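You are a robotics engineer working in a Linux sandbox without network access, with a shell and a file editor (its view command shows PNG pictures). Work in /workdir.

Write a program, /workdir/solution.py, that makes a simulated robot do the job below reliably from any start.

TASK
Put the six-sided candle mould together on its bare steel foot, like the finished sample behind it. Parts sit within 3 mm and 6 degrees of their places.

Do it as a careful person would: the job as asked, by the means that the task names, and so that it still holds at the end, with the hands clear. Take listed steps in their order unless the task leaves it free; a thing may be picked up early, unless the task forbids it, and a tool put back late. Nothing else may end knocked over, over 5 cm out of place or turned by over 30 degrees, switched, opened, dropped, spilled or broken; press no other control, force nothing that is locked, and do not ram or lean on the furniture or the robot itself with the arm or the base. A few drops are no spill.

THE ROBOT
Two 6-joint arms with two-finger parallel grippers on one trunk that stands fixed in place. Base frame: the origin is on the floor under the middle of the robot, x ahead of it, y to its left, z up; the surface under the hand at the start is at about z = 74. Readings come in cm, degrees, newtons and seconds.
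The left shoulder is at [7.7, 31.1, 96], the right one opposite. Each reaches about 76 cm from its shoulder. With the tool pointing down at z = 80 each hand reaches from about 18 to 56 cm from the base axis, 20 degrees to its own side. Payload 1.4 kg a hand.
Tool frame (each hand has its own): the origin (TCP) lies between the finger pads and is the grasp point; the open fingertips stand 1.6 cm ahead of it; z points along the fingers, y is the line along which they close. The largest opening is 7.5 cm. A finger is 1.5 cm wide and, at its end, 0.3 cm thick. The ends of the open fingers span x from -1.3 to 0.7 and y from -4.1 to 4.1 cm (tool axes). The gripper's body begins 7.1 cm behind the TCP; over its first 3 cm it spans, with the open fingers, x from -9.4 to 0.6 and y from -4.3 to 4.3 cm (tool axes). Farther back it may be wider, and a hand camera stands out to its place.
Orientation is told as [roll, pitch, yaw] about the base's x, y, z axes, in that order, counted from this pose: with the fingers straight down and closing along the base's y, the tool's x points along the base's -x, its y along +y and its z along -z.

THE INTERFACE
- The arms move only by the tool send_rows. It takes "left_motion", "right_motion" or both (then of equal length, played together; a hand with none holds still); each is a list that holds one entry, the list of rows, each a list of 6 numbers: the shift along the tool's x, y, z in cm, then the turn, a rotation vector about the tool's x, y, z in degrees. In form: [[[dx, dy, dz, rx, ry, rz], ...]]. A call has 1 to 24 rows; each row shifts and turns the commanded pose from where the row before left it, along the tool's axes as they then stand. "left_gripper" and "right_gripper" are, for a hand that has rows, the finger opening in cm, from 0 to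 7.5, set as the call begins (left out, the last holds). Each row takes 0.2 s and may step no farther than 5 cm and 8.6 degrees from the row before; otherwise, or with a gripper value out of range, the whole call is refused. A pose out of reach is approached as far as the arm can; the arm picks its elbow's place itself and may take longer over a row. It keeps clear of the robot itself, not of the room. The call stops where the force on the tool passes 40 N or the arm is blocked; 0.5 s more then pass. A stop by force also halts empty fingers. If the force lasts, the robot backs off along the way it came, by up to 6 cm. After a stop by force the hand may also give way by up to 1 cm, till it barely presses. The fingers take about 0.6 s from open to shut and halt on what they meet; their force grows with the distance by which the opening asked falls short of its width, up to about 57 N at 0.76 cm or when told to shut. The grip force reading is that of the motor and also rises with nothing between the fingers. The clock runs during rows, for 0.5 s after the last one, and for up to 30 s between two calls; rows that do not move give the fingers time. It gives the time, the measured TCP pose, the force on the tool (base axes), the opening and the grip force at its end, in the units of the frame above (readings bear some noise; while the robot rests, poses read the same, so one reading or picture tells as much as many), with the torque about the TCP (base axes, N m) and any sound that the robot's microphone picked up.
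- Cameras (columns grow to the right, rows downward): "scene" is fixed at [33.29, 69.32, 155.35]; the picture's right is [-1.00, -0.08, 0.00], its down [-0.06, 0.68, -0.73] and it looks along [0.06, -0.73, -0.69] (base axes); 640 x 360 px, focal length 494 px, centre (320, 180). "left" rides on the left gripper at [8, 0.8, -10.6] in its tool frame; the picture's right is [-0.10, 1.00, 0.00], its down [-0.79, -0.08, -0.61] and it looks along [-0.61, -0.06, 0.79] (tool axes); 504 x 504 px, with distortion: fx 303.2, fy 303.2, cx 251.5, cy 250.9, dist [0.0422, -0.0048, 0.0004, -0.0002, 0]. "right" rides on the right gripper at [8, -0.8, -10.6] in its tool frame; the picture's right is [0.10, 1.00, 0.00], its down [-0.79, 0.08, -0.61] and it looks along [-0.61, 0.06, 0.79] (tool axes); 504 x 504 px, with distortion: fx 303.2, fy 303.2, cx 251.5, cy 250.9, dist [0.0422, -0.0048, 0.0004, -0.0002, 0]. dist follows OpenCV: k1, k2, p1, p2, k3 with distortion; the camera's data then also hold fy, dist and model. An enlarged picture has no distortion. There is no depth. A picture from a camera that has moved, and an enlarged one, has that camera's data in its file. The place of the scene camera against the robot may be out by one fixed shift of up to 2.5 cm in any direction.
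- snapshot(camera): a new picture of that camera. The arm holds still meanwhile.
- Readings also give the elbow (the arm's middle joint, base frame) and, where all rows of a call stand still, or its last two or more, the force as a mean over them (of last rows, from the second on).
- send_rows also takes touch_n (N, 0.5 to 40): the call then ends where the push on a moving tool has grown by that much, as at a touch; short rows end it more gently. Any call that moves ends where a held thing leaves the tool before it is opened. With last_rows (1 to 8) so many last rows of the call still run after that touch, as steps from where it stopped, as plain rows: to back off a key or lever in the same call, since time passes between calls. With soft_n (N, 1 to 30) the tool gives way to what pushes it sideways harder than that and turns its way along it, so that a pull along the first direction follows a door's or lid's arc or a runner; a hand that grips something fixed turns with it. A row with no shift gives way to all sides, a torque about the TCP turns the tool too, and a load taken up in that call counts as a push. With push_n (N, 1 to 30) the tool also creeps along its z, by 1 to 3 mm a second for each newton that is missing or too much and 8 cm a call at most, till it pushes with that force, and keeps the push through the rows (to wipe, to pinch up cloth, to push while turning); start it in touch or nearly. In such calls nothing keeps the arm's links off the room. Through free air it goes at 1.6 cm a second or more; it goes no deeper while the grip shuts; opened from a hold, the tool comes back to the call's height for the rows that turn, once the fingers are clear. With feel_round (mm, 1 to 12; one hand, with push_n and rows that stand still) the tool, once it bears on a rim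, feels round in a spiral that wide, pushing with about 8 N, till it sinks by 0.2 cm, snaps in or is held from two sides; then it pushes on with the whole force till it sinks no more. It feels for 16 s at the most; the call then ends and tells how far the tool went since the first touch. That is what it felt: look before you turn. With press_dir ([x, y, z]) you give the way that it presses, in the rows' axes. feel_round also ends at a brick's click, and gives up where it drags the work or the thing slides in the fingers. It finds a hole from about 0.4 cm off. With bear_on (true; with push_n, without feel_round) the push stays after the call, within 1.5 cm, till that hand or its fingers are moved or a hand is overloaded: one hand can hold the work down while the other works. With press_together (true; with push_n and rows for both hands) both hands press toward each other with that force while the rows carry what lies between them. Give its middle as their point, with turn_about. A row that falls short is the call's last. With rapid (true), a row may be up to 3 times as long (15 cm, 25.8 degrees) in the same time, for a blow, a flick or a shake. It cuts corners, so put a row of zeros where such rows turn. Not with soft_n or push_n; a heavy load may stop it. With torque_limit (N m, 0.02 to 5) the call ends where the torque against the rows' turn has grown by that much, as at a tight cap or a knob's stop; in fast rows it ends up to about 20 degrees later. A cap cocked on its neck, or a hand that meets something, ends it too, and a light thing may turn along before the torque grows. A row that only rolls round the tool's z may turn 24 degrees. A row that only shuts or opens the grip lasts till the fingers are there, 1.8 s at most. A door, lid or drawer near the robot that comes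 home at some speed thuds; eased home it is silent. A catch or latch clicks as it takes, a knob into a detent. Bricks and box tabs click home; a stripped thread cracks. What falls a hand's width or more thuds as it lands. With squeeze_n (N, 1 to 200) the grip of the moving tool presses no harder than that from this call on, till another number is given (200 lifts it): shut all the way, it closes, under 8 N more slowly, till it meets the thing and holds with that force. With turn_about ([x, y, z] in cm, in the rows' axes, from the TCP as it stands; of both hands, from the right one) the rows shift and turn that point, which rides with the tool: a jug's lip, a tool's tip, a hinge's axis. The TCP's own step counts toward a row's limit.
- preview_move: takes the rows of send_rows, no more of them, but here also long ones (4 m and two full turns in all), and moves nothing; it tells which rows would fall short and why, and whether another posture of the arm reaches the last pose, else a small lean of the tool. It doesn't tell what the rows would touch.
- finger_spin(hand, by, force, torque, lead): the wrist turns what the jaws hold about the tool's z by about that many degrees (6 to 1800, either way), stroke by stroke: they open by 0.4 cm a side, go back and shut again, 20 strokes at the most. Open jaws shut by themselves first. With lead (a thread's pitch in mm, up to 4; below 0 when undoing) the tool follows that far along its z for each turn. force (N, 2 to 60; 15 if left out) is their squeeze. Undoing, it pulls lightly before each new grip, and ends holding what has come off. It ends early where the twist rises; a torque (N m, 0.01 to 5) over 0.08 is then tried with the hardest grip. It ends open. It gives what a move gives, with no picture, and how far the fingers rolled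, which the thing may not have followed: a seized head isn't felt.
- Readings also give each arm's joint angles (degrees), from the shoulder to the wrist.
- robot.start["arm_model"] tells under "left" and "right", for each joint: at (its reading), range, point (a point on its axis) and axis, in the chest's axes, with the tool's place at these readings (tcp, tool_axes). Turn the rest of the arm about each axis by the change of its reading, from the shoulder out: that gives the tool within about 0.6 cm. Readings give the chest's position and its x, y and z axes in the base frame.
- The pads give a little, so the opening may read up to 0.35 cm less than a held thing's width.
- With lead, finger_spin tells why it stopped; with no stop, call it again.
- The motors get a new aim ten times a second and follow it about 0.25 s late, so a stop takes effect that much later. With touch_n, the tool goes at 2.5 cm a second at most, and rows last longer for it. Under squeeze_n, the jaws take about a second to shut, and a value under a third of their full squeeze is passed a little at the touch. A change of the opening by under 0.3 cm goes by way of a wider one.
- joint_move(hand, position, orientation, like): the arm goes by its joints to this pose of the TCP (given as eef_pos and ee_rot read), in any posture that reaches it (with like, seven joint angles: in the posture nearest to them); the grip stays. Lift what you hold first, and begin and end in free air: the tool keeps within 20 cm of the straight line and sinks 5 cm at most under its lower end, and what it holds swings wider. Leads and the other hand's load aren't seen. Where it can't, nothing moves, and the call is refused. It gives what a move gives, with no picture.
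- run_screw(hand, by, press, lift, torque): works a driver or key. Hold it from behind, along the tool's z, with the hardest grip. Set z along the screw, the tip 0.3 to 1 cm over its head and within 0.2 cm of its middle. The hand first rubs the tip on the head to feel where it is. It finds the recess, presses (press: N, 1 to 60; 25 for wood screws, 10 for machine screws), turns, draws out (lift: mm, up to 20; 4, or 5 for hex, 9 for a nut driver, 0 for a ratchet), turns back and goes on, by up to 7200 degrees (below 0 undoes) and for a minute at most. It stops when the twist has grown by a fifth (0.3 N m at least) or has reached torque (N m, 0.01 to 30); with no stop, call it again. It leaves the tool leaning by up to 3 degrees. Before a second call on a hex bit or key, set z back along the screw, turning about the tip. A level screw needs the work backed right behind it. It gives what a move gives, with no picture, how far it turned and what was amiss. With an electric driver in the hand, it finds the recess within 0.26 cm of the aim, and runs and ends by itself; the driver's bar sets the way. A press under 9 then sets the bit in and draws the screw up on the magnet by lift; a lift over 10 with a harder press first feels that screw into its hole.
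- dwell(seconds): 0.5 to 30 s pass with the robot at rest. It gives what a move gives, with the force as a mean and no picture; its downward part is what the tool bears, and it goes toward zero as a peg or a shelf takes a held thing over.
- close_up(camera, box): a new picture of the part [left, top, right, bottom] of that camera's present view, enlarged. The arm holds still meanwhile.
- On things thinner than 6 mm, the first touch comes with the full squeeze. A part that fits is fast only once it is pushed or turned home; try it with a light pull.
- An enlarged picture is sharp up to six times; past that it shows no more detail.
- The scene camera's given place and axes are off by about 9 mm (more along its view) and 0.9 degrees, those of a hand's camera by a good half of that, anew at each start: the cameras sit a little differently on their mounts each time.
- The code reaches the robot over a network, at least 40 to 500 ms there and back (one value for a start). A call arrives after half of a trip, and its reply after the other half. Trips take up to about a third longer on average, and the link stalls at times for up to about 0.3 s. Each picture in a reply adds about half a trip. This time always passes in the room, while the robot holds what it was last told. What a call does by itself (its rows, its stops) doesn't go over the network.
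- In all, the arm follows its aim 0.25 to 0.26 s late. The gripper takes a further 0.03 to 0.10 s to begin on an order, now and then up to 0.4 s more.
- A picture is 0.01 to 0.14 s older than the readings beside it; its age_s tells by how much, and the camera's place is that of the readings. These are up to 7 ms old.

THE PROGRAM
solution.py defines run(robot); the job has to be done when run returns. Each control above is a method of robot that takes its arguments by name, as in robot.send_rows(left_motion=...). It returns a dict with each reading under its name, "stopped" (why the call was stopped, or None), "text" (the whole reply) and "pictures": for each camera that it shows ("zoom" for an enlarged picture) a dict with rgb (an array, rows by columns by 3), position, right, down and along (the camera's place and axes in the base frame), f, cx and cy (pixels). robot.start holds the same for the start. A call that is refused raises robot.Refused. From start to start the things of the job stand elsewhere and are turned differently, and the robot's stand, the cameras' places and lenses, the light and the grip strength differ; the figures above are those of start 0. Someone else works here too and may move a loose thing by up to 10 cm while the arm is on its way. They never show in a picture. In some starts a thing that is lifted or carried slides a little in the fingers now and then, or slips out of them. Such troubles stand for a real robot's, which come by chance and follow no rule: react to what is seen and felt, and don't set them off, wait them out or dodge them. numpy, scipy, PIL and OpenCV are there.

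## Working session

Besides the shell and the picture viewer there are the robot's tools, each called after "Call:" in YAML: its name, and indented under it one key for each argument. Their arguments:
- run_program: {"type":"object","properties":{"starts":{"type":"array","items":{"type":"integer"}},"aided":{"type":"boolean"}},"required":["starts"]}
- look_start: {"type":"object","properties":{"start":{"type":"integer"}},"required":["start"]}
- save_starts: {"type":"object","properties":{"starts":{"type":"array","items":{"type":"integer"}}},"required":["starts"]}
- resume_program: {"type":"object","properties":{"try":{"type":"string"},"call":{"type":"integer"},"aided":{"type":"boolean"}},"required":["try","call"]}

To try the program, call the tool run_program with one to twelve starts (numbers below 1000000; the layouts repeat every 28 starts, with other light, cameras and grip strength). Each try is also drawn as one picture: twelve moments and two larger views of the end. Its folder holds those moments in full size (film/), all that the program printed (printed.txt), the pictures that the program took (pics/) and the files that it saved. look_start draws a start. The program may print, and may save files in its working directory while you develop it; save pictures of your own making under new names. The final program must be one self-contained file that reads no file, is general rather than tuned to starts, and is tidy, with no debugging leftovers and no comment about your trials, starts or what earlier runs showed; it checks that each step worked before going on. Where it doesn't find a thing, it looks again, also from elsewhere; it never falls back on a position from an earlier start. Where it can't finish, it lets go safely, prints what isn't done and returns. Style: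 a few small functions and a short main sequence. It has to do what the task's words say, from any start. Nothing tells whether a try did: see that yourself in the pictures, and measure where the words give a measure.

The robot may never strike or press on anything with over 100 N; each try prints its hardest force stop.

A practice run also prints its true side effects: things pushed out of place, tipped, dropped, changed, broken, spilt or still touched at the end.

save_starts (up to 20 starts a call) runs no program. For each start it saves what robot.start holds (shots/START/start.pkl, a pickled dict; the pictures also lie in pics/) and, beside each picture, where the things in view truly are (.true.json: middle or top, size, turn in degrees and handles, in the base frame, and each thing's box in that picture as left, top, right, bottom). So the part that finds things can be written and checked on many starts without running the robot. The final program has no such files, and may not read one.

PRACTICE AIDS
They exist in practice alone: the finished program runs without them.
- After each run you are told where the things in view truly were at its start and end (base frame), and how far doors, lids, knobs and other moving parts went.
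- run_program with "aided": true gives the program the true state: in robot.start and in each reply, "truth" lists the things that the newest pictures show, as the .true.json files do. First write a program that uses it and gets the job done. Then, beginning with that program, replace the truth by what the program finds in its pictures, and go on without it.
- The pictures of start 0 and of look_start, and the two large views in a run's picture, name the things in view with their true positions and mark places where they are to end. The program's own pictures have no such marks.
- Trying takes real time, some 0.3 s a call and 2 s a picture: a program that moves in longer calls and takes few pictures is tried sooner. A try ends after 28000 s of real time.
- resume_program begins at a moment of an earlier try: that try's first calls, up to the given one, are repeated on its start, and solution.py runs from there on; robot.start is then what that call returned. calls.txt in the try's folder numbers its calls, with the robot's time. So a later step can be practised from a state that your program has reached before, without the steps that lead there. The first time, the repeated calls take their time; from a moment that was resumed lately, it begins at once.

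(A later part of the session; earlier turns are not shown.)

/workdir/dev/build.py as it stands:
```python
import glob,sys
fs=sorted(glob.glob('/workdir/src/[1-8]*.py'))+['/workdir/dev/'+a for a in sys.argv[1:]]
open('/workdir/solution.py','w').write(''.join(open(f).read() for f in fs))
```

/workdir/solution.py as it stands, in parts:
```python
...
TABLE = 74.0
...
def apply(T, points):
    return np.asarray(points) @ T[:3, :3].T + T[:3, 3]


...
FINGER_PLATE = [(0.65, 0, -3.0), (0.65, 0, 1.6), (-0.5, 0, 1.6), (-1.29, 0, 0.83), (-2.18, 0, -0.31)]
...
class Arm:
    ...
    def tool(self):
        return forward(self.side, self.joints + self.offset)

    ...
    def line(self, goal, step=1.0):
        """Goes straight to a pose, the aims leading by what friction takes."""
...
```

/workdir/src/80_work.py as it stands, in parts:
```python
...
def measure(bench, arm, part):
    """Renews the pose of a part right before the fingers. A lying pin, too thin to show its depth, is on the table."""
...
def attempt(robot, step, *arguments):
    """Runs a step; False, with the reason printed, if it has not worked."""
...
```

```bash
cd /workdir; sed -n 960,1460p solution.py
```

```text
def dip(pitch, depth, centred=None):
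    """The tool pose in which the fingers reach down to a depth below the origin, evenly to both sides of it."""
    outline = np.concatenate([np.linspace(a, b, 30) for a, b in itertools.pairwise(FINGER_PLATE)])
    x, _, z = apply(tool_pose(0, pitch, (0, 0, 0)), outline).T
    x = x[z <= z.min() + (centred or depth)]
    return tool_pose(0, pitch, (-(x.min() + x.max()) / 2, 0, -z.min() - depth))


def top_grasps(frames, pitches, depths, opening, width, cost=0):
    """Grasps that come down the z axes of some frames on the part."""
    return [Grasp(frame @ dip(pitch, *depths), opening, width, cost) for frame in frames for pitch in pitches]


def side_grasps(place, up, heights, depths, opening, width, cost):
    """Grasps from the side, at some heights on the part; up is the direction from which the hand comes."""
    frames = [shift(place, 0, height) @ spin('z', up) @ spin('y', 90) @ spin('z', way)
              for height in heights for way in (0, 180)]
    return top_grasps(frames, (-30, -10, 10, 30, 42), depths, opening, width, cost)


@functools.cache
def grasps(shape):
    """Halves are taken by the top of a wall, collar and cap across their flats, the pin by its top.

    A half that lies is taken by a free edge or across its back, only to be turned or stood up on the table.
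    """
    low, high = (-6, 1, 8, 15, 22, 29, 36), (1, 8, 15, 22, 29, 36, 43, 50)
    if shape is HALF:
        found = side_grasps(0, 90, (7, 2), (-0.05, 0.5), OPEN, 5.2, np.inf)
        for wall in (-60, 0, 60):
            frames = [spin('z', wall) @ shift(0, 2.15, HALF_TALL) @ spin('z', way) for way in (0, 180)]
            found += top_grasps(frames, high, (1.4,), 2.4, 0.3, 0.5 * (wall != 0))
        for side in (1, -1):
            found += side_grasps(2.48 * side, 30 * side - 90, (7, 2), (1.3,), 3.4, 0.3, np.inf)
        return found
    if shape is PIN:
        frames = [spin('z', yaw) @ shift(z=PIN_LONG) for yaw in range(0, 360, 20)]
        return (top_grasps(frames, high, (2.2, 0.7), 3.0, 0.4)
                + side_grasps(0, 90, (11.5, 6, 1), (0.2,), 3.0, 0.4, 0))
    top, width = (1.4, 5.7) if shape is COLLAR else (1.3, 5.6)
    frames = [spin('z', yaw) @ shift(z=top) for yaw in range(0, 360, 60)]
    return top_grasps(frames, low, (top - 0.15,), OPEN, width)


def strain(bench, arm, grasp, way, trees, ground):
    """How badly a grasp suits an arm along some poses of the part: infinite if out of reach or in collision."""
    T = way[0] @ grasp.pose
    spare = min(arm.spare(U @ grasp.pose) for U in way) if tilt(T) > 180 - STEEPEST else 0
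    if spare < 5:
        return np.inf
    points = apply(T, hand_cloud(grasp.opening))
    to_all, to_loose, to_arm = (tree.query(points, distance_upper_bound=limit)[0].min()
                                for tree, limit in zip(trees, (1, 3, 20)))
    to_border = bench.border(points)
    if to_all < 0.3 or to_loose < 0.5 or to_arm < 9 or to_border < -3 or points[:, 2].min() < ground - 0.2:
        return np.inf
    shortfalls = np.array([(14 - spare) / 6, 2 - to_loose, (15 - to_arm) / 3, 2 - to_border])
    pitch = np.degrees(np.arcsin(-T[2, 0]))
    return (shortfalls.clip(0) ** 2).sum() + (arm.solve(T)[5] / 70) ** 2 + ((pitch - 16) / 28) ** 2


def costs(bench, part, way):
    """The cost of each arm (rows) with each grasp (columns) along some poses of a part."""
    trees, table = [bench.obstacles(part), bench.obstacles(part, *bench.seated())], []
    ground = min(TABLE, apply(way[0], part.shape.corners)[:, 2].min())
    for arm in bench.arms:
        other = cKDTree([bench.other(arm).perch()[:3, 3]])
        table.append([strain(bench, arm, grasp, way, [*trees, other], ground) + bench.tried[part, arm, index]
                      for index, grasp in enumerate(grasps(part.shape))])
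    return np.array(table)


def cheapest(moves):
    return min(moves, key=lambda move: move.cost)


def link(bench, part, table, target, final):
    """The move with the cheapest arm and grasp in a table of costs."""
    row, index = np.unravel_index(table.argmin(), table.shape)
    return Move(table.min(), bench.arms[row], part, index, target, final)


def headroom(bench, part):
    """How far a part has to go straight up to be free."""
    if bench.over(part, bench.foot):
        free = bench.foot.T[2, 3] + SEATS[part.shape] + ENTRY[part.shape] + 2
    else:
        free = TABLE + (5 if part is bench.pin else 3)
    return max(free - part.corners[:, 2].min(), 0)


def pick_costs(bench, part):
    return costs(bench, part, [part.T, raised(part.T, headroom(bench, part) + 1)])


def seats(shape, yaw=0):
    """The poses on the foot in which a part sits as on the sample."""
    return [shift(z=SEATS[shape]) @ spin('z', yaw + turned) for turned in range(0, 360, shape.symmetry)]


def approach(bench, shape, seat, height):
    """A pose some way above the entry to a seat; a half also keeps away from the half that is already there."""
    beside = shape is HALF and any(half.seat is not None for half in bench.halves)
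    return raised(seat, ENTRY[shape] + height) @ shift(y=beside * max(0.12, 1.4 * height - 0.9))


def seat_costs(bench, part, seat):
    way = [bench.foot.T @ seat, bench.foot.T @ approach(bench, part.shape, seat, 2.3)]
    return costs(bench, part, way) + [grasp.cost for grasp in grasps(part.shape)]


def free_spots(bench, part, R):
    """Poses on free table near the foot for a part that is turned by R, or by R and then about the vertical."""
    tree = bench.obstacles(part)
    poses = [shift(*(bench.foot.T[:2, 3] + spot)) @ part.shape.resting(rot('z', yaw) @ R)
             for spot in SPOTS for yaw in range(0, 360, 30)]
    return [T for T in poses if tree.query(apply(T, part.shape.cloud))[0].min() > 3]


def direct(bench, part, places):
    """The best move of a part straight to one of some seats."""
    here = pick_costs(bench, part)
    return cheapest(link(bench, part, here + seat_costs(bench, part, seat), seat, True) for seat in places)


def detours(bench, part, places):
    """Moves to spots on the table, each with the cost of the whole way to a seat; what lies may first be turned."""
    here, moves = pick_costs(bench, part), []
    ahead = np.min([seat_costs(bench, part, seat) for seat in places], axis=0)
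    for R in [np.eye(3)] * (part is not bench.pin) + [part.T[:3, :3]] * int(tilt(part.T) > 60):
        spots = free_spots(bench, part, R)
        stops = [costs(bench, part, [T, raised(T, 4)]) for T in spots]
        rests = [stop + 3 + (stop + ahead).min() for stop in stops]
        moves += [link(bench, part, here + rest, T, False) for T, rest in zip(spots, rests)]
        ahead = np.min([ahead, *rests], axis=0)
    return moves


def plans(bench):
    """The orders in which the next parts may go on, each part with its seats: halves, collar, pin, cap."""
    loose = [half for half in bench.halves if half.seat is None]
    if not loose:
        return [[(part, seats(part.shape))] for part in bench.parts if part.seat is None][:1]
    taken = [half.seat for half in bench.halves if half.seat is not None]
    free = [seats(HALF, yaw) for yaw in (0, 180) if all(apart(seat, seats(HALF, yaw)[0])[1] > 90 for seat in taken)]
    orders = [list(zip(order, free)) for order in itertools.permutations(loose)]
    return [order for order in orders if bench.over(order[0][0], bench.foot)] or orders


def next_move(bench):
    options = [([direct(bench, *step) for step in plan], plan) for plan in plans(bench)]
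    moves, plan = min(options, key=lambda option: sum(min(move.cost, 20) for move in option[0]))
    move = moves[0]
    if move.cost > 7:
        move = cheapest([move, *detours(bench, *plan[0])])
    if move.cost == np.inf:
        lose(bench, move.part)
        raise Trouble(f'no grasp fits the {move.part.name}')
    bench.tried[move.part, move.arm, move.index] += 1
    return move


# ---------------------------------------------------------------- picking

SQUEEZE = 40


def locate(bench, arm, part):
    """Renews the pose of a part that may be off by a few centimetres."""
    thing = bench.block if part is bench.pin and bench.over(part, bench.block) else part
    T = still_there(bench, arm, thing)
    if T is None:
        lose(bench, part)
        raise Trouble(f'the {part.name} is no longer where it was')
    if thing is part:
        part.T = T
    else:
        thing.T, part.T = T, pose(part.T[:3, :3], T[:3, 3] + (0, 0, PIN_IN_BLOCK))


def measure(bench, arm, part):
    """Renews the pose of a part right before the fingers. A lying pin, too thin to show its depth, is on the table."""
    views = [bench.view(arm, part.corners, part)]
    if part is bench.pin and tilt(part.T) > 85:
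        flat = shift(*part.middle[:2]) @ PIN.resting(rot('z', heading(part.T[:2, 2]) + 90) @ rot('x', 90))
        T, match = fit(PIN, flat, views, (0.4, 0.02, 0.4), 1.0)
    else:
        T, match = track(part.shape, part.T, views, 1.5, (0.3, 0.7))
    if match < FAIR_MATCH:
        lose(bench, part)
        raise Trouble(f'the {part.name} is no longer where it was')
    part.T = T


def stand_off(bench, arm, part, T):
    """A pose turned like T from which the camera sees the whole of a part."""
    sight, room = T[:3, :3] @ rot('y', -16) @ (0, 0, 1), bench.clearance(arm)
    for distance in (24, 27, 30, 34, 38):
        goal = pose(T[:3, :3], part.middle - distance * sight - T[:3, :3] @ arm.mount[:3, 3])
        if arm.spare(goal) > 3 and room(goal) > 2 and bench.route(arm, goal):
            return goal
    return raised(T, 5.5)


def hover_over(bench, arm, part, grasp):
    """Brings the open fingers right over their places on a part, by sight. Gives their height over the grasp."""
    bench.travel(arm, stand_off(bench, arm, part, part.T @ grasp.pose))
    locate(bench, arm, part)
    hover = part.corners[:, 2].max() - apply(part.T @ grasp.pose, FINGER_PLATE)[:, 2].min() + 0.8
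    bench.travel(arm, raised(part.T @ grasp.pose, hover + 2))
    measure(bench, arm, part)
    arm.line(raised(part.T @ grasp.pose, hover))
    for attempt in range(4):
        arm.settle(raised(part.T @ grasp.pose, hover))
        measure(bench, arm, part)
        miss = twist(inv(raised(part.T @ grasp.pose, hover)) @ arm.tool)
        if np.abs(miss[:2]).max() < 0.13 + 0.03 * attempt and np.abs(miss[3:]).max() < 1:
            break
    return hover


def straddle(bench, arm, part, grasp):
    """Lowers the open fingers round a part. False if they are held up."""
    arm.line(part.T @ grasp.pose, 0.25)
    measure(bench, arm, part)
    goal = part.T @ grasp.pose
    if 0.12 < arm.tool[2, 3] - goal[2, 3] < 0.7:
        arm.nudge(goal)
    return arm.tool[2, 3] - goal[2, 3] < 0.45


def pick(bench, arm, part, grasp):
    bench.park(bench.other(arm))
    if abs(arm.opening - grasp.opening) > 0.3:
        arm.fingers(grasp.opening)
    hover = hover_over(bench, arm, part, grasp)
    if not straddle(bench, arm, part, grasp):
        arm.rise(hover)
        raise Trouble(f'the fingers do not get down to the {part.name}')
    lift = headroom(bench, part)
    arm.load, arm.grip = part, inv(arm.tool) @ part.T
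    arm.fingers(0, SQUEEZE)
    if not grasp.width - 0.5 < arm.opening < grasp.width + 0.4:
        let_go(bench, arm, grasp.opening)
        lose(bench, part)
        raise Trouble(f'the grip on the {part.name} is not as it should be')
    arm.rise(lift)


def let_go(bench, arm, opening):
    """Opens the fingers and takes them straight up, clear of what they held."""
    part = arm.load
    top = max(thing.corners[:, 2].max() for thing in bench.known() if thing is part or bench.over(thing, part))
    arm.load = None
    arm.fingers(min(opening, OPEN))
    arm.rise(top + 2.5 - apply(arm.tool, FINGER_PLATE)[:, 2].min())


def put_down(bench, arm, target):
    """Sets the held part on the table."""
    part = arm.load
    bench.travel(arm, raised(target, 3) @ inv(arm.grip))
    held = arm.tool @ arm.grip
    T, match = track(part.shape, held, [bench.view(arm, apply(held, part.shape.corners), part)], 3)
    if match > FAIR_MATCH:
        arm.grip = inv(arm.tool) @ T
    arm.line(raised(target, 1.5) @ inv(arm.grip))
    arm.settle(raised(target, 1.5) @ inv(arm.grip))
    arm.line(raised(target, -0.5) @ inv(arm.grip), 0.15)
    let_go(bench, arm, arm.opening + 2)
    part.T = target


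# ---------------------------------------------------------------- fitting parts to the mould

def mould(bench):
    """The shape of the foot with what sits on it, and those things; the pin may lean and is left out."""
    fitted = [part for part in bench.seated() if part is not bench.pin]
    return Shape('pale', FOOT.at(np.eye(4)), *[part.shape.at(part.seat) for part in fitted]), [bench.foot, *fitted]


def watch(bench, arm, points):
    """Views from both hands in one frame: that in which the working arm sees the mould."""
    shape, things = mould(bench)
    points = np.r_[apply(bench.foot.T, shape.corners), points]
    own = bench.view(arm, points, *things)
    T, match = track(shape, bench.foot.T, [own], 0.7)
    if match < FAIR_MATCH:
        bench.calibrated = False
        raise Trouble('the mould is not seen where it was')
    bench.foot.T = T
    second = bench.view(bench.other(arm), points, *things)
    U, match = track(shape, T, [second], 1.0, (1.0, 2.0))
    return [own, second.moved(T @ inv(U))] if match > GOOD_MATCH else [own]


def sight(bench, views, part):
    """A part's pose and match in views that watch has given."""
    for view in views:
        view.blockers = bench.blockers(part)
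    return track(part.shape, part.T, views, 2.0, (0.4, 1.0))


def observe(bench, arm):
    """The pose of the held part on the foot."""
    part = arm.load
    T, match = sight(bench, watch(bench, arm, apply(arm.tool @ arm.grip, part.shape.corners)), part)
    if match < FAIR_MATCH:
        raise Trouble(f'the {part.name} is not seen in the hand')
    arm.grip = inv(arm.tool) @ T
    return inv(bench.foot.T) @ T


def carrying(bench, arm, place):
    """The tool pose that brings the held part to a pose on the foot."""
    return bench.foot.T @ place @ inv(arm.grip)


def align(bench, arm, place):
    """Brings the held part to a pose on the foot, by sight."""
    arm.line(carrying(bench, arm, place), 0.6)
    for attempt in range(6):
        arm.settle(carrying(bench, arm, place))
        miss = twist(inv(place) @ observe(bench, arm))
        if np.linalg.norm(miss[:2]) < 0.08 + 0.02 * attempt and abs(miss[2]) < 0.3 and np.abs(miss[3:]).max() < 1.2:
            return


def sink(bench, arm, seat, height, lowest):
    """Lowers the held part toward its seat, step by step. False if it catches.

    A half whose lower end is inside the rim needs no more guiding, even if a finger holds it up on the other half.
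    """
    while height > lowest + 0.01:
        height = lowest if height - lowest < 1.7 else height - 1.3
        target = raised(seat, height)
        arm.line(carrying(bench, arm, raised(target, -0.15 * (height == 0))), 0.15)
        for attempt in range(3):
            miss = twist(inv(target) @ observe(bench, arm))
            upright = np.abs(miss[3:]).max() < 3.5
            if upright and miss[2] < (0.35 if height else 0.13):
                break
            if attempt == 2:
                return upright and arm.load.shape is HALF and miss[2] < RIM - FLOOR - 0.38
            arm.settle(carrying(bench, arm, raised(target, -0.25)), 0.8)
    return True


def gate(bench, arm, seat):
    """A pose near the mould at which the camera sees both it and the held part."""
    shape, room = arm.load.shape, bench.clearance(arm)
    T = carrying(bench, arm, approach(bench, shape, seat, 2.4))
    ahead, points = unit(np.cross(T[:3, 1], (0, 0, 1))), apply(bench.foot.T, mould(bench)[0].corners)
    options = {back: shift(*-ahead * back) @ T for back in range(0, 1 if shape is HALF else 20, 2)}
    merits = {back: min(arm.frame(U).shows(points).mean(), 0.85) - back / 100 for back, U in options.items()
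              if back == 0 or (arm.spare(U) > 4 and room(U) > 2)}
    return options[max(merits, key=merits.get)]


def stages(bench, shape, seat):
    """The poses at which a part is aligned before an opening, each with the height to which it then sinks."""
    if shape is PIN:
        return [(raised(seat, BOSS - PIN_SEAT + 0.6), 0.35)]
    if shape is CAP:
        tip = apply(bench.pin.seat, (0, 0, PIN_LONG))
        clear = CAP_SKIRT + 0.5
        return [(shift(*tip[:2]) @ approach(bench, CAP, seat, 0.4), clear), (raised(seat, clear), 0)]
    return [(approach(bench, shape, seat, 0.5), 0)]


def insert(bench, arm, seat):
    part, shape = arm.load, arm.load.shape
    bench.travel(arm, gate(bench, arm, seat))
    observe(bench, arm)
    arm.line(carrying(bench, arm, approach(bench, shape, seat, 1.5)))
    for _ in range(4):
        for station, lowest in stages(bench, shape, seat):
            align(bench, arm, station)
            if not sink(bench, arm, seat, station[2, 3] - seat[2, 3], lowest):
                break
        else:
            let_go(bench, arm, arm.opening + 1.6)
            part.seat = seat
            return
    raise Trouble(f'the {part.name} does not go in')


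def astray(bench, arm, parts):
    """Those of some parts on the foot that are not seen in their places, each with its pose or None."""
    views, found = watch(bench, arm, np.concatenate([part.corners for part in bench.known() if part in parts])), {}
    for part in parts:
        T, match = sight(bench, views, part)
        seat = inv(bench.foot.T) @ T
        ideal = part.shape.alike(seats(part.shape, 180 * (part.seat[0, 0] < 0 and part.shape is HALF))[0], seat)
        distance, angle = apart(ideal @ shift(*part.shape.middle), seat @ shift(*part.shape.middle))
        if part is bench.pin:
            distance, angle = distance / 2, tilt(seat)
        if match < FAIR_MATCH or distance > 0.25 or angle > 4.5:
            found[part] = T if match > GOOD_MATCH else None
        elif part is bench.pin:
            part.seat = seat
    return found


def verify(bench, arm, parts):
    """Makes sure that some parts sit in their places; what seems amiss is looked at again from elsewhere."""
    found = astray(bench, arm, parts)
    for swerve in (30, -30):
        if found and bench.visit(arm, bench.foot.T[:3, 3] + (0, 0, 6), 32, swerve):
            found = astray(bench, arm, list(found))
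    for part, T in found.items():
        part.lose()
        part.T = T
    if found:
        raise Trouble('not in place: ' + ', '.join(part.name for part in found))


# ---------------------------------------------------------------- the job

ROUNDS = 10


def carry_out(bench, move):
    arm, part = move.arm, move.part
    pick(bench, arm, part, grasps(part.shape)[move.index])
    recheck(bench)
    if move.final:
        insert(bench, arm, move.target)
        touched = {HALF: bench.halves, CAP: [bench.pin, part]}.get(part.shape, [part])
        verify(bench, arm, [each for each in touched if each.seat is not None])
    else:
        put_down(bench, arm, move.target)


def free_hand(bench, arm):
    """Empties a hand after a trouble: the pin is left standing in the mould, another part on the table."""
    bench.known()
    part, arm.load = arm.load, None
    arm.fingers(0, SQUEEZE)
    if arm.opening < SHUT:
        lose(bench, part)
        return
    arm.load = part
    arm.rise(headroom(bench, part))
    if part is bench.pin:
        place = PIN.alike(shift(z=BOSS + 0.3), inv(bench.foot.T) @ part.T)
        bench.travel(arm, carrying(bench, arm, raised(place, HALF_TALL + 1.7)))
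        arm.line(carrying(bench, arm, place), 0.4)
        let_go(bench, arm, 2.0)
    else:
        R = np.eye(3) if part.T[2, 2] > 0.7 else part.T[:3, :3]
        spots = [T for T in free_spots(bench, part, R) if arm.spare(T @ inv(arm.grip)) > 8]
        spots.sort(key=lambda T: np.abs(arm.solve(T @ inv(arm.grip)) - arm.joints).sum())
        room = bench.clearance(arm)
        target = next((T for T in spots if room(raised(T, 3) @ inv(arm.grip)) > 2), None)
        if target is None:
            raise Trouble(f'there is no room to set the {part.name} down')
        put_down(bench, arm, target)
    part.lose()


def free_hands(bench):
    for arm in bench.arms:
        if arm.load:
            free_hand(bench, arm)


def assemble(bench):
    """Works on from whatever state the table is in until the mould is whole."""
    free_hands(bench)
    if not bench.calibrated:
        calibrate(bench)
    for _ in range(2 * len(bench.parts)):
        if len(bench.seated()) < len(bench.parts):
            survey(bench)
            carry_out(bench, next_move(bench))


def attempt(robot, step, *arguments):
    """Runs a step; False, with the reason printed, if it has not worked."""
    try:
        step(*arguments)
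        return True
    except (Trouble, robot.Refused) as trouble:
        print(trouble)
        return False


def run(robot):
    bench = Bench(robot)
    for _ in range(ROUNDS):
        if attempt(robot, assemble, bench) and len(bench.seated()) == len(bench.parts):
            break
    attempt(robot, free_hands, bench)
    for arm in bench.arms:
        attempt(robot, bench.park, arm)
    undone = [part.name for part in bench.parts if part.seat is None]
    print('Not fitted: ' + ', '.join(undone) if undone else 'The mould is together.')
```

```bash
cd /workdir; grep -n "attempt(" src/*; grep -n "attempt" dev/*.py | head; grep -h "< nudge" runs/028*/trace.txt | head -20
```

```text
src/80_work.py:319:def attempt(robot, step, *arguments):
src/80_work.py:332:        if attempt(robot, assemble, bench) and len(bench.seated()) == len(bench.parts):
src/80_work.py:334:    attempt(robot, free_hands, bench)
src/80_work.py:336:        attempt(robot, bench.park, arm)
dev/sol_024.py:1140:    for attempt in range(4):
dev/sol_024.py:1144:        if np.abs(miss[:2]).max() < 0.13 + 0.03 * attempt and np.abs(miss[3:]).max() < 1:
dev/sol_024.py:1234:    for attempt in range(6):
dev/sol_024.py:1237:        if np.linalg.norm(miss[:2]) < 0.08 + 0.02 * attempt and abs(miss[2]) < 0.3 and np.abs(miss[3:]).max() < 1.2:
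dev/sol_024.py:1250:        for attempt in range(3):
dev/sol_024.py:1255:            if attempt == 2:
dev/sol_024.py:1390:def attempt(robot, step, *arguments):
dev/sol_024.py:1403:        if attempt(robot, assemble, bench) and len(bench.seated()) == len(bench.parts):
dev/sol_024.py:1405:    attempt(robot, free_hands, bench)
dev/sol_024.py:1407:        attempt(robot, bench.park, arm)
 177  428.0   < nudge miss [-0.08  0.03 -0.24] 0.3
  80  172.2   < nudge miss [-0.07  0.04 -0.42] 0.1
 141  301.8   < nudge miss [ 0.15  0.04 -0.04] 0.3
 203  422.1   < nudge miss [-0.09  0.2  -0.68] 0.7
 184  429.4   < nudge miss [-0.25 -0.06 -0.41] 0.6
 220  511.9   < nudge miss [-0.04  0.04 -0.09] 0.2
  49  128.8   < nudge miss [-0.14 -0.08 -0.33] 0.4
 211  488.2   < nudge miss [ 0.03  0.03 -0.03] 0.1
  89  201.0   < nudge miss [-0.15  0.12 -0.36] 0.6
 170  370.0   < nudge miss [-0.08  0.1  -0.62] 0.6
 218  468.1   < nudge miss [ 0.12  0.02 -0.06] 0.2
 166  346.8   < nudge miss [0.02 0.03 0.01] 0.2
 176  394.5   < nudge miss [-0.02 -0.07 -0.24] 0.1
 209  460.6   < nudge miss [-0.07  0.01  0.02] 0.2
 229  472.0   < nudge miss [ 0.02  0.12 -0.1 ] 0.1
 132  288.7   < nudge miss [-0.1   0.1  -0.11] 0.3
```

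```bash
cd /workdir; grep -n -B6 -A8 "< nudge" runs/028*/trace.txt | cut -c1-200 | grep -B7 -A9 -E "\-0\.6[0-9]\]" | head -80; grep -n "nudge" -B3 -A10 dev/debug.py | head -80
```

```text
--
runs/028_start64/trace.txt-528- 199  416.3   < settle miss [ 0.03  0.01 -0.07] 0.3
runs/028_start64/trace.txt-529- 200  416.3   fit#172 pin m=0.98 d=[-0.06 -0.09 -0.02 -0.06 -0.11 -0.  ] at=[ 50.15 -10.82  74.76] tilt=2.3 vis=[0.83] 0.1s
runs/028_start64/trace.txt-530- 200  416.3   > line left [ 49.28 -10.1   86.7 ] 0.25
runs/028_start64/trace.txt-531- 201  420.5   < line miss [-0.1   0.04  0.28] 0.3
runs/028_start64/trace.txt-532- 202  420.5   fit#173 pin m=0.99 d=[-0.02 -0.07  0.05 -0.02 -0.   -0.  ] at=[ 50.13 -10.89  74.82] tilt=2.3 vis=[0.83] 0.1s
runs/028_start64/trace.txt-533- 202  420.5   > nudge left [ 49.26 -10.17  86.76]
runs/028_start64/trace.txt:534: 203  422.1   < nudge miss [-0.09  0.2  -0.68] 0.7
runs/028_start64/trace.txt-535- 203  422.1   > fingers left 0.00 40.00
runs/028_start64/trace.txt-536- 204  425.1   < fingers 0.27
runs/028_start64/trace.txt-537- 204  425.1   > line left [49.2  -9.99 90.36] 0.50
runs/028_start64/trace.txt-538- 205  428.2   < line miss [-0.    0.29 -0.56] 0.5
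runs/028_start64/trace.txt-539- 205  428.2  < pick opening 0.27
runs/028_start64/trace.txt-540- 205  428.2  > recheck 
runs/028_start64/trace.txt-541- 205  428.2   > confirm  right pin block [ 49.75 -10.51  74.49] 
runs/028_start64/trace.txt-542- 206  428.2    fit#174 block m=0.94 d=[ 0.53  0.87 -0.72  0.1   0.99  0.  ] at=[ 49.18 -10.26  73.77] tilt=0.7 vis=[0.96] 0.2s
--
--
--
runs/028_start73/trace.txt-489- 166  363.7   < settle miss [ 0.01 -0.03  0.13] 0.4
runs/028_start73/trace.txt-490- 167  363.7   fit#178 pin m=0.89 d=[ 0.02 -0.06  0.14 -0.01 -0.02 -0.  ] at=[54.64 -6.63 75.5 ] tilt=1.0 vis=[0.83] 0.2s
runs/028_start73/trace.txt-491- 167  363.7   > line left [54.   -6.14 87.4 ] 0.25
runs/028_start73/trace.txt-492- 168  368.1   < line miss [-0.13  0.19  0.24] 0.1
runs/028_start73/trace.txt-493- 169  368.1   fit#179 pin m=0.90 d=[ 0.08  0.    0.04 -0.09 -0.01 -0.  ] at=[54.72 -6.62 75.54] tilt=1.0 vis=[0.88] 0.2s
runs/028_start73/trace.txt-494- 169  368.1   > nudge left [54.08 -6.12 87.44]
runs/028_start73/trace.txt:495: 170  370.0   < nudge miss [-0.08  0.1  -0.62] 0.6
runs/028_start73/trace.txt-496- 170  370.0   > fingers left 0.00 40.00
runs/028_start73/trace.txt-497- 171  372.9   < fingers 0.29
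runs/028_start73/trace.txt-498- 171  372.9   > line left [54.11 -6.04 90.27] 0.50
runs/028_start73/trace.txt-499- 172  375.7   < line miss [-0.16  0.05 -0.25] 0.4
runs/028_start73/trace.txt-500- 172  375.7  < pick opening 0.29
runs/028_start73/trace.txt-501- 172  375.7  > recheck 
runs/028_start73/trace.txt-502- 172  375.7   > confirm  right pin block [54.38 -6.23 74.43] 
runs/028_start73/trace.txt-503- 173  375.7    fit#180 block m=0.90 d=[ 0.86  0.79 -0.65  0.46  0.43 -0.  ] at=[54.15 -5.6  73.77] tilt=0.4 vis=[0.96] 0.1s
--
44-    adjust=lambda r,arms,s:f'{r[:3,3]} {heading(r[:2,0]):.1f} {arms[0].offset} {arms[1].offset}',put_down=None,seek=lambda r,*a:r,confirm=lambda r,*a:'%.2f'%r[1],survey=None,find_pin=lambda r,*a:r,recheck=None,verify=None,astray=lambda r,*a:[p.name for p in r],free_hand=None,locate=None,let_go=None,lose=None,assemble=None).items():
45-    if n!='check':_wrap(G,n,s)
46-for n,s in dict(travel=None,visit=None).items():_wrap(Bench,n,s)
47:for n in ('line','settle','nudge'):_wrap(Arm,n,lambda r,a,g,*x:f'miss {a.tool[:3,3]-g[:3,3]} {apart(a.tool,g)[1]:.1f}')
48-_wrap(Arm,'fingers',lambda r,a,*x:a.opening)
49-class Spy:
50-    def __init__(s,robot): s.r=robot;s.start=robot.start;s.Refused=robot.Refused
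51-    def __getattr__(s,name):
52-        def call(**k):
53-            r=getattr(s.r,name)(**k);DBG['calls']+=1;DBG['t']=r.get('time',DBG['t'])
54-            for p in r.get('pictures',{}).values(): p['id']=DBG['calls']
55-            if r.get('stopped'): log('STOPPED',r['stopped'])
56-            extra=[l for l in r['text'].split('\n') if any(w in l.lower() for w in('sound','heard','thud','click','reach','slip','left the'))]
57-            if extra: log('TEXT',extra)
```

```bash
cd /workdir; sed -n 1128,1165p dev/sol_024.py; python - <<'E'
import re,glob
for f in sorted(glob.glob('runs/028*/trace.txt')):
    L=open(f).read().split('\n')
    for i,l in enumerate(L):
        if '< nudge' in l:
            print(f[5:16], L[i-2].split()[3], L[i-3][15:60], l[15:60], L[i+2][15:45])
E
```

```text
def pick(bench, arm, part, grasp):
    bench.park(bench.other(arm))
    if abs(arm.opening - grasp.opening) > 0.3:
        arm.fingers(grasp.opening)
    bench.travel(arm, stand_off(bench, arm, part, part.T @ grasp.pose))
    locate(bench, arm, part)
    hover = part.corners[:, 2].max() - apply(part.T @ grasp.pose, FINGER_PLATE)[:, 2].min() + 0.8
    bench.travel(arm, raised(part.T @ grasp.pose, hover + 2))
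    measure(bench, arm, part)
    arm.line(raised(part.T @ grasp.pose, hover))
    for attempt in range(4):
        arm.settle(raised(part.T @ grasp.pose, hover))
        measure(bench, arm, part)
        miss = twist(inv(raised(part.T @ grasp.pose, hover)) @ arm.tool)
        if np.abs(miss[:2]).max() < 0.13 + 0.03 * attempt and np.abs(miss[3:]).max() < 1:
            break
    for allowed in (0.1, 0.45):
        arm.line(part.T @ grasp.pose, 0.25)
        measure(bench, arm, part)
        if arm.tool[2, 3] < (part.T @ grasp.pose)[2, 3] + allowed:
            break
    else:
        arm.rise(hover)
        raise Trouble(f'the fingers do not get down to the {part.name}')
    lift = headroom(bench, part)
    arm.load, arm.grip = part, inv(arm.tool) @ part.T
    arm.fingers(0, SQUEEZE)
    if not grasp.width - 0.5 < arm.opening < grasp.width + 0.4:
        let_go(bench, arm, grasp.opening)
        lose(bench, part)
        raise Trouble(f'the grip on the {part.name} is not as it should be')
    arm.rise(lift)


def let_go(bench, arm, opening):
    """Opens the fingers and takes them straight up, clear of what they held."""
028_start60 pin  line miss [0.05 0.14 0.31] 0.1  nudge miss [-0.08  0.03 -0.24] 0.3  fingers 0.28
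028_start64 half  line miss [ 0.14 -0.09  0.1 ] 0.3  nudge miss [-0.07  0.04 -0.42] 0.1  fingers 0.4
028_start64 collar  line miss [ 0.34 -0.1   0.13] 0.5  nudge miss [ 0.15  0.04 -0.04] 0.3  fingers 5.61
028_start64 pin  line miss [-0.1   0.04  0.28] 0.3  nudge miss [-0.09  0.2  -0.68] 0.7  fingers 0.27
028_start65 pin  line miss [-0.12 -0.02  0.18] 0.1  nudge miss [-0.25 -0.06 -0.41] 0.6  fingers 0.29
028_start65 cap  line miss [-0.05  0.12  0.06] 0.3  nudge miss [-0.04  0.04 -0.09] 0.2  fingers 5.54
028_start72 half it#57 half m=0.65 d=[ 0.05  0.01 -0.08 -0.06   nudge miss [-0.14 -0.08 -0.33] 0.4  fingers 0.2
028_start72 cap  line miss [0.   0.06 0.12] 0.1  nudge miss [ 0.03  0.03 -0.03] 0.1  fingers 5.54
028_start73 half  line miss [-0.09  0.03 -0.01] 0.1  nudge miss [-0.15  0.12 -0.36] 0.6  fingers 0.22
028_start73 pin  line miss [-0.13  0.19  0.24] 0.1  nudge miss [-0.08  0.1  -0.62] 0.6  fingers 0.29
028_start73 cap  line miss [-0.    0.04  0.24] 0.2  nudge miss [ 0.12  0.02 -0.06] 0.2  fingers 5.51
028_start75 pin  line miss [-0.02 -0.08  0.26] 0.2  nudge miss [0.02 0.03 0.01] 0.2  fingers 0.26
028_start76 pin  line miss [0.03 0.01 0.2 ] 0.4  nudge miss [-0.02 -0.07 -0.24] 0.1  fingers 0.29
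028_start76 cap  line miss [-0.01  0.01  0.1 ] 0.2  nudge miss [-0.07  0.01  0.02] 0.2  fingers 5.54
028_start78 cap  line miss [0.02 0.05 0.18] 0.2  nudge miss [ 0.02  0.12 -0.1 ] 0.1  fingers 5.54
028_start79 collar  line miss [-0.04  0.1   0.08] 0.1  nudge miss [-0.1   0.1  -0.11] 0.3  fingers 5.62
```

```bash
cd /workdir; cp -r src src_v4; python - <<'E'
p='src/80_work.py'
s=open(p).read()
old='''    """Lowers the open fingers round a part. False if they are held up."""
    arm.line(part.T @ grasp.pose, 0.25)
    measure(bench, arm, part)
    goal = part.T @ grasp.pose
    if 0.12 < arm.tool[2, 3] - goal[2, 3] < 0.7:
'''
new='''    """Lowers the open fingers round a part, most exactly round a flat one. False if they are held up."""
    arm.line(part.T @ grasp.pose, 0.25)
    measure(bench, arm, part)
    goal = part.T @ grasp.pose
    allowed = 0.12 if apply(goal, FINGER_PLATE)[:, 2].min() < TABLE + 1 else 0.4
    if allowed < arm.tool[2, 3] - goal[2, 3] < 0.7:
'''
assert old in s
s=s.replace(old,new)
s=s.replace('def attempt(robot, step','def works(robot, step').replace('attempt(robot,','works(robot,')
open(p,'w').write(s)
E
python dev/build.py; tail -25 solution.py; awk 'length>120' solution.py | wc -l; python -c "import solution; print('imports')"; md5sum solution.py
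```

```text
        if len(bench.seated()) < len(bench.parts):
            survey(bench)
            carry_out(bench, next_move(bench))


def works(robot, step, *arguments):
    """Runs a step; False, with the reason printed, if it has not worked."""
    try:
        step(*arguments)
        return True
    except (Trouble, robot.Refused) as trouble:
        print(trouble)
        return False


def run(robot):
    bench = Bench(robot)
    for _ in range(ROUNDS):
        if works(robot, assemble, bench) and len(bench.seated()) == len(bench.parts):
            break
    works(robot, free_hands, bench)
    for arm in bench.arms:
        works(robot, bench.park, arm)
    undone = [part.name for part in bench.parts if part.seat is None]
    print('Not fitted: ' + ', '.join(undone) if undone else 'The mould is together.')
0
imports
c1e63a41ee6a7626f493365c0a72251c  solution.py
```

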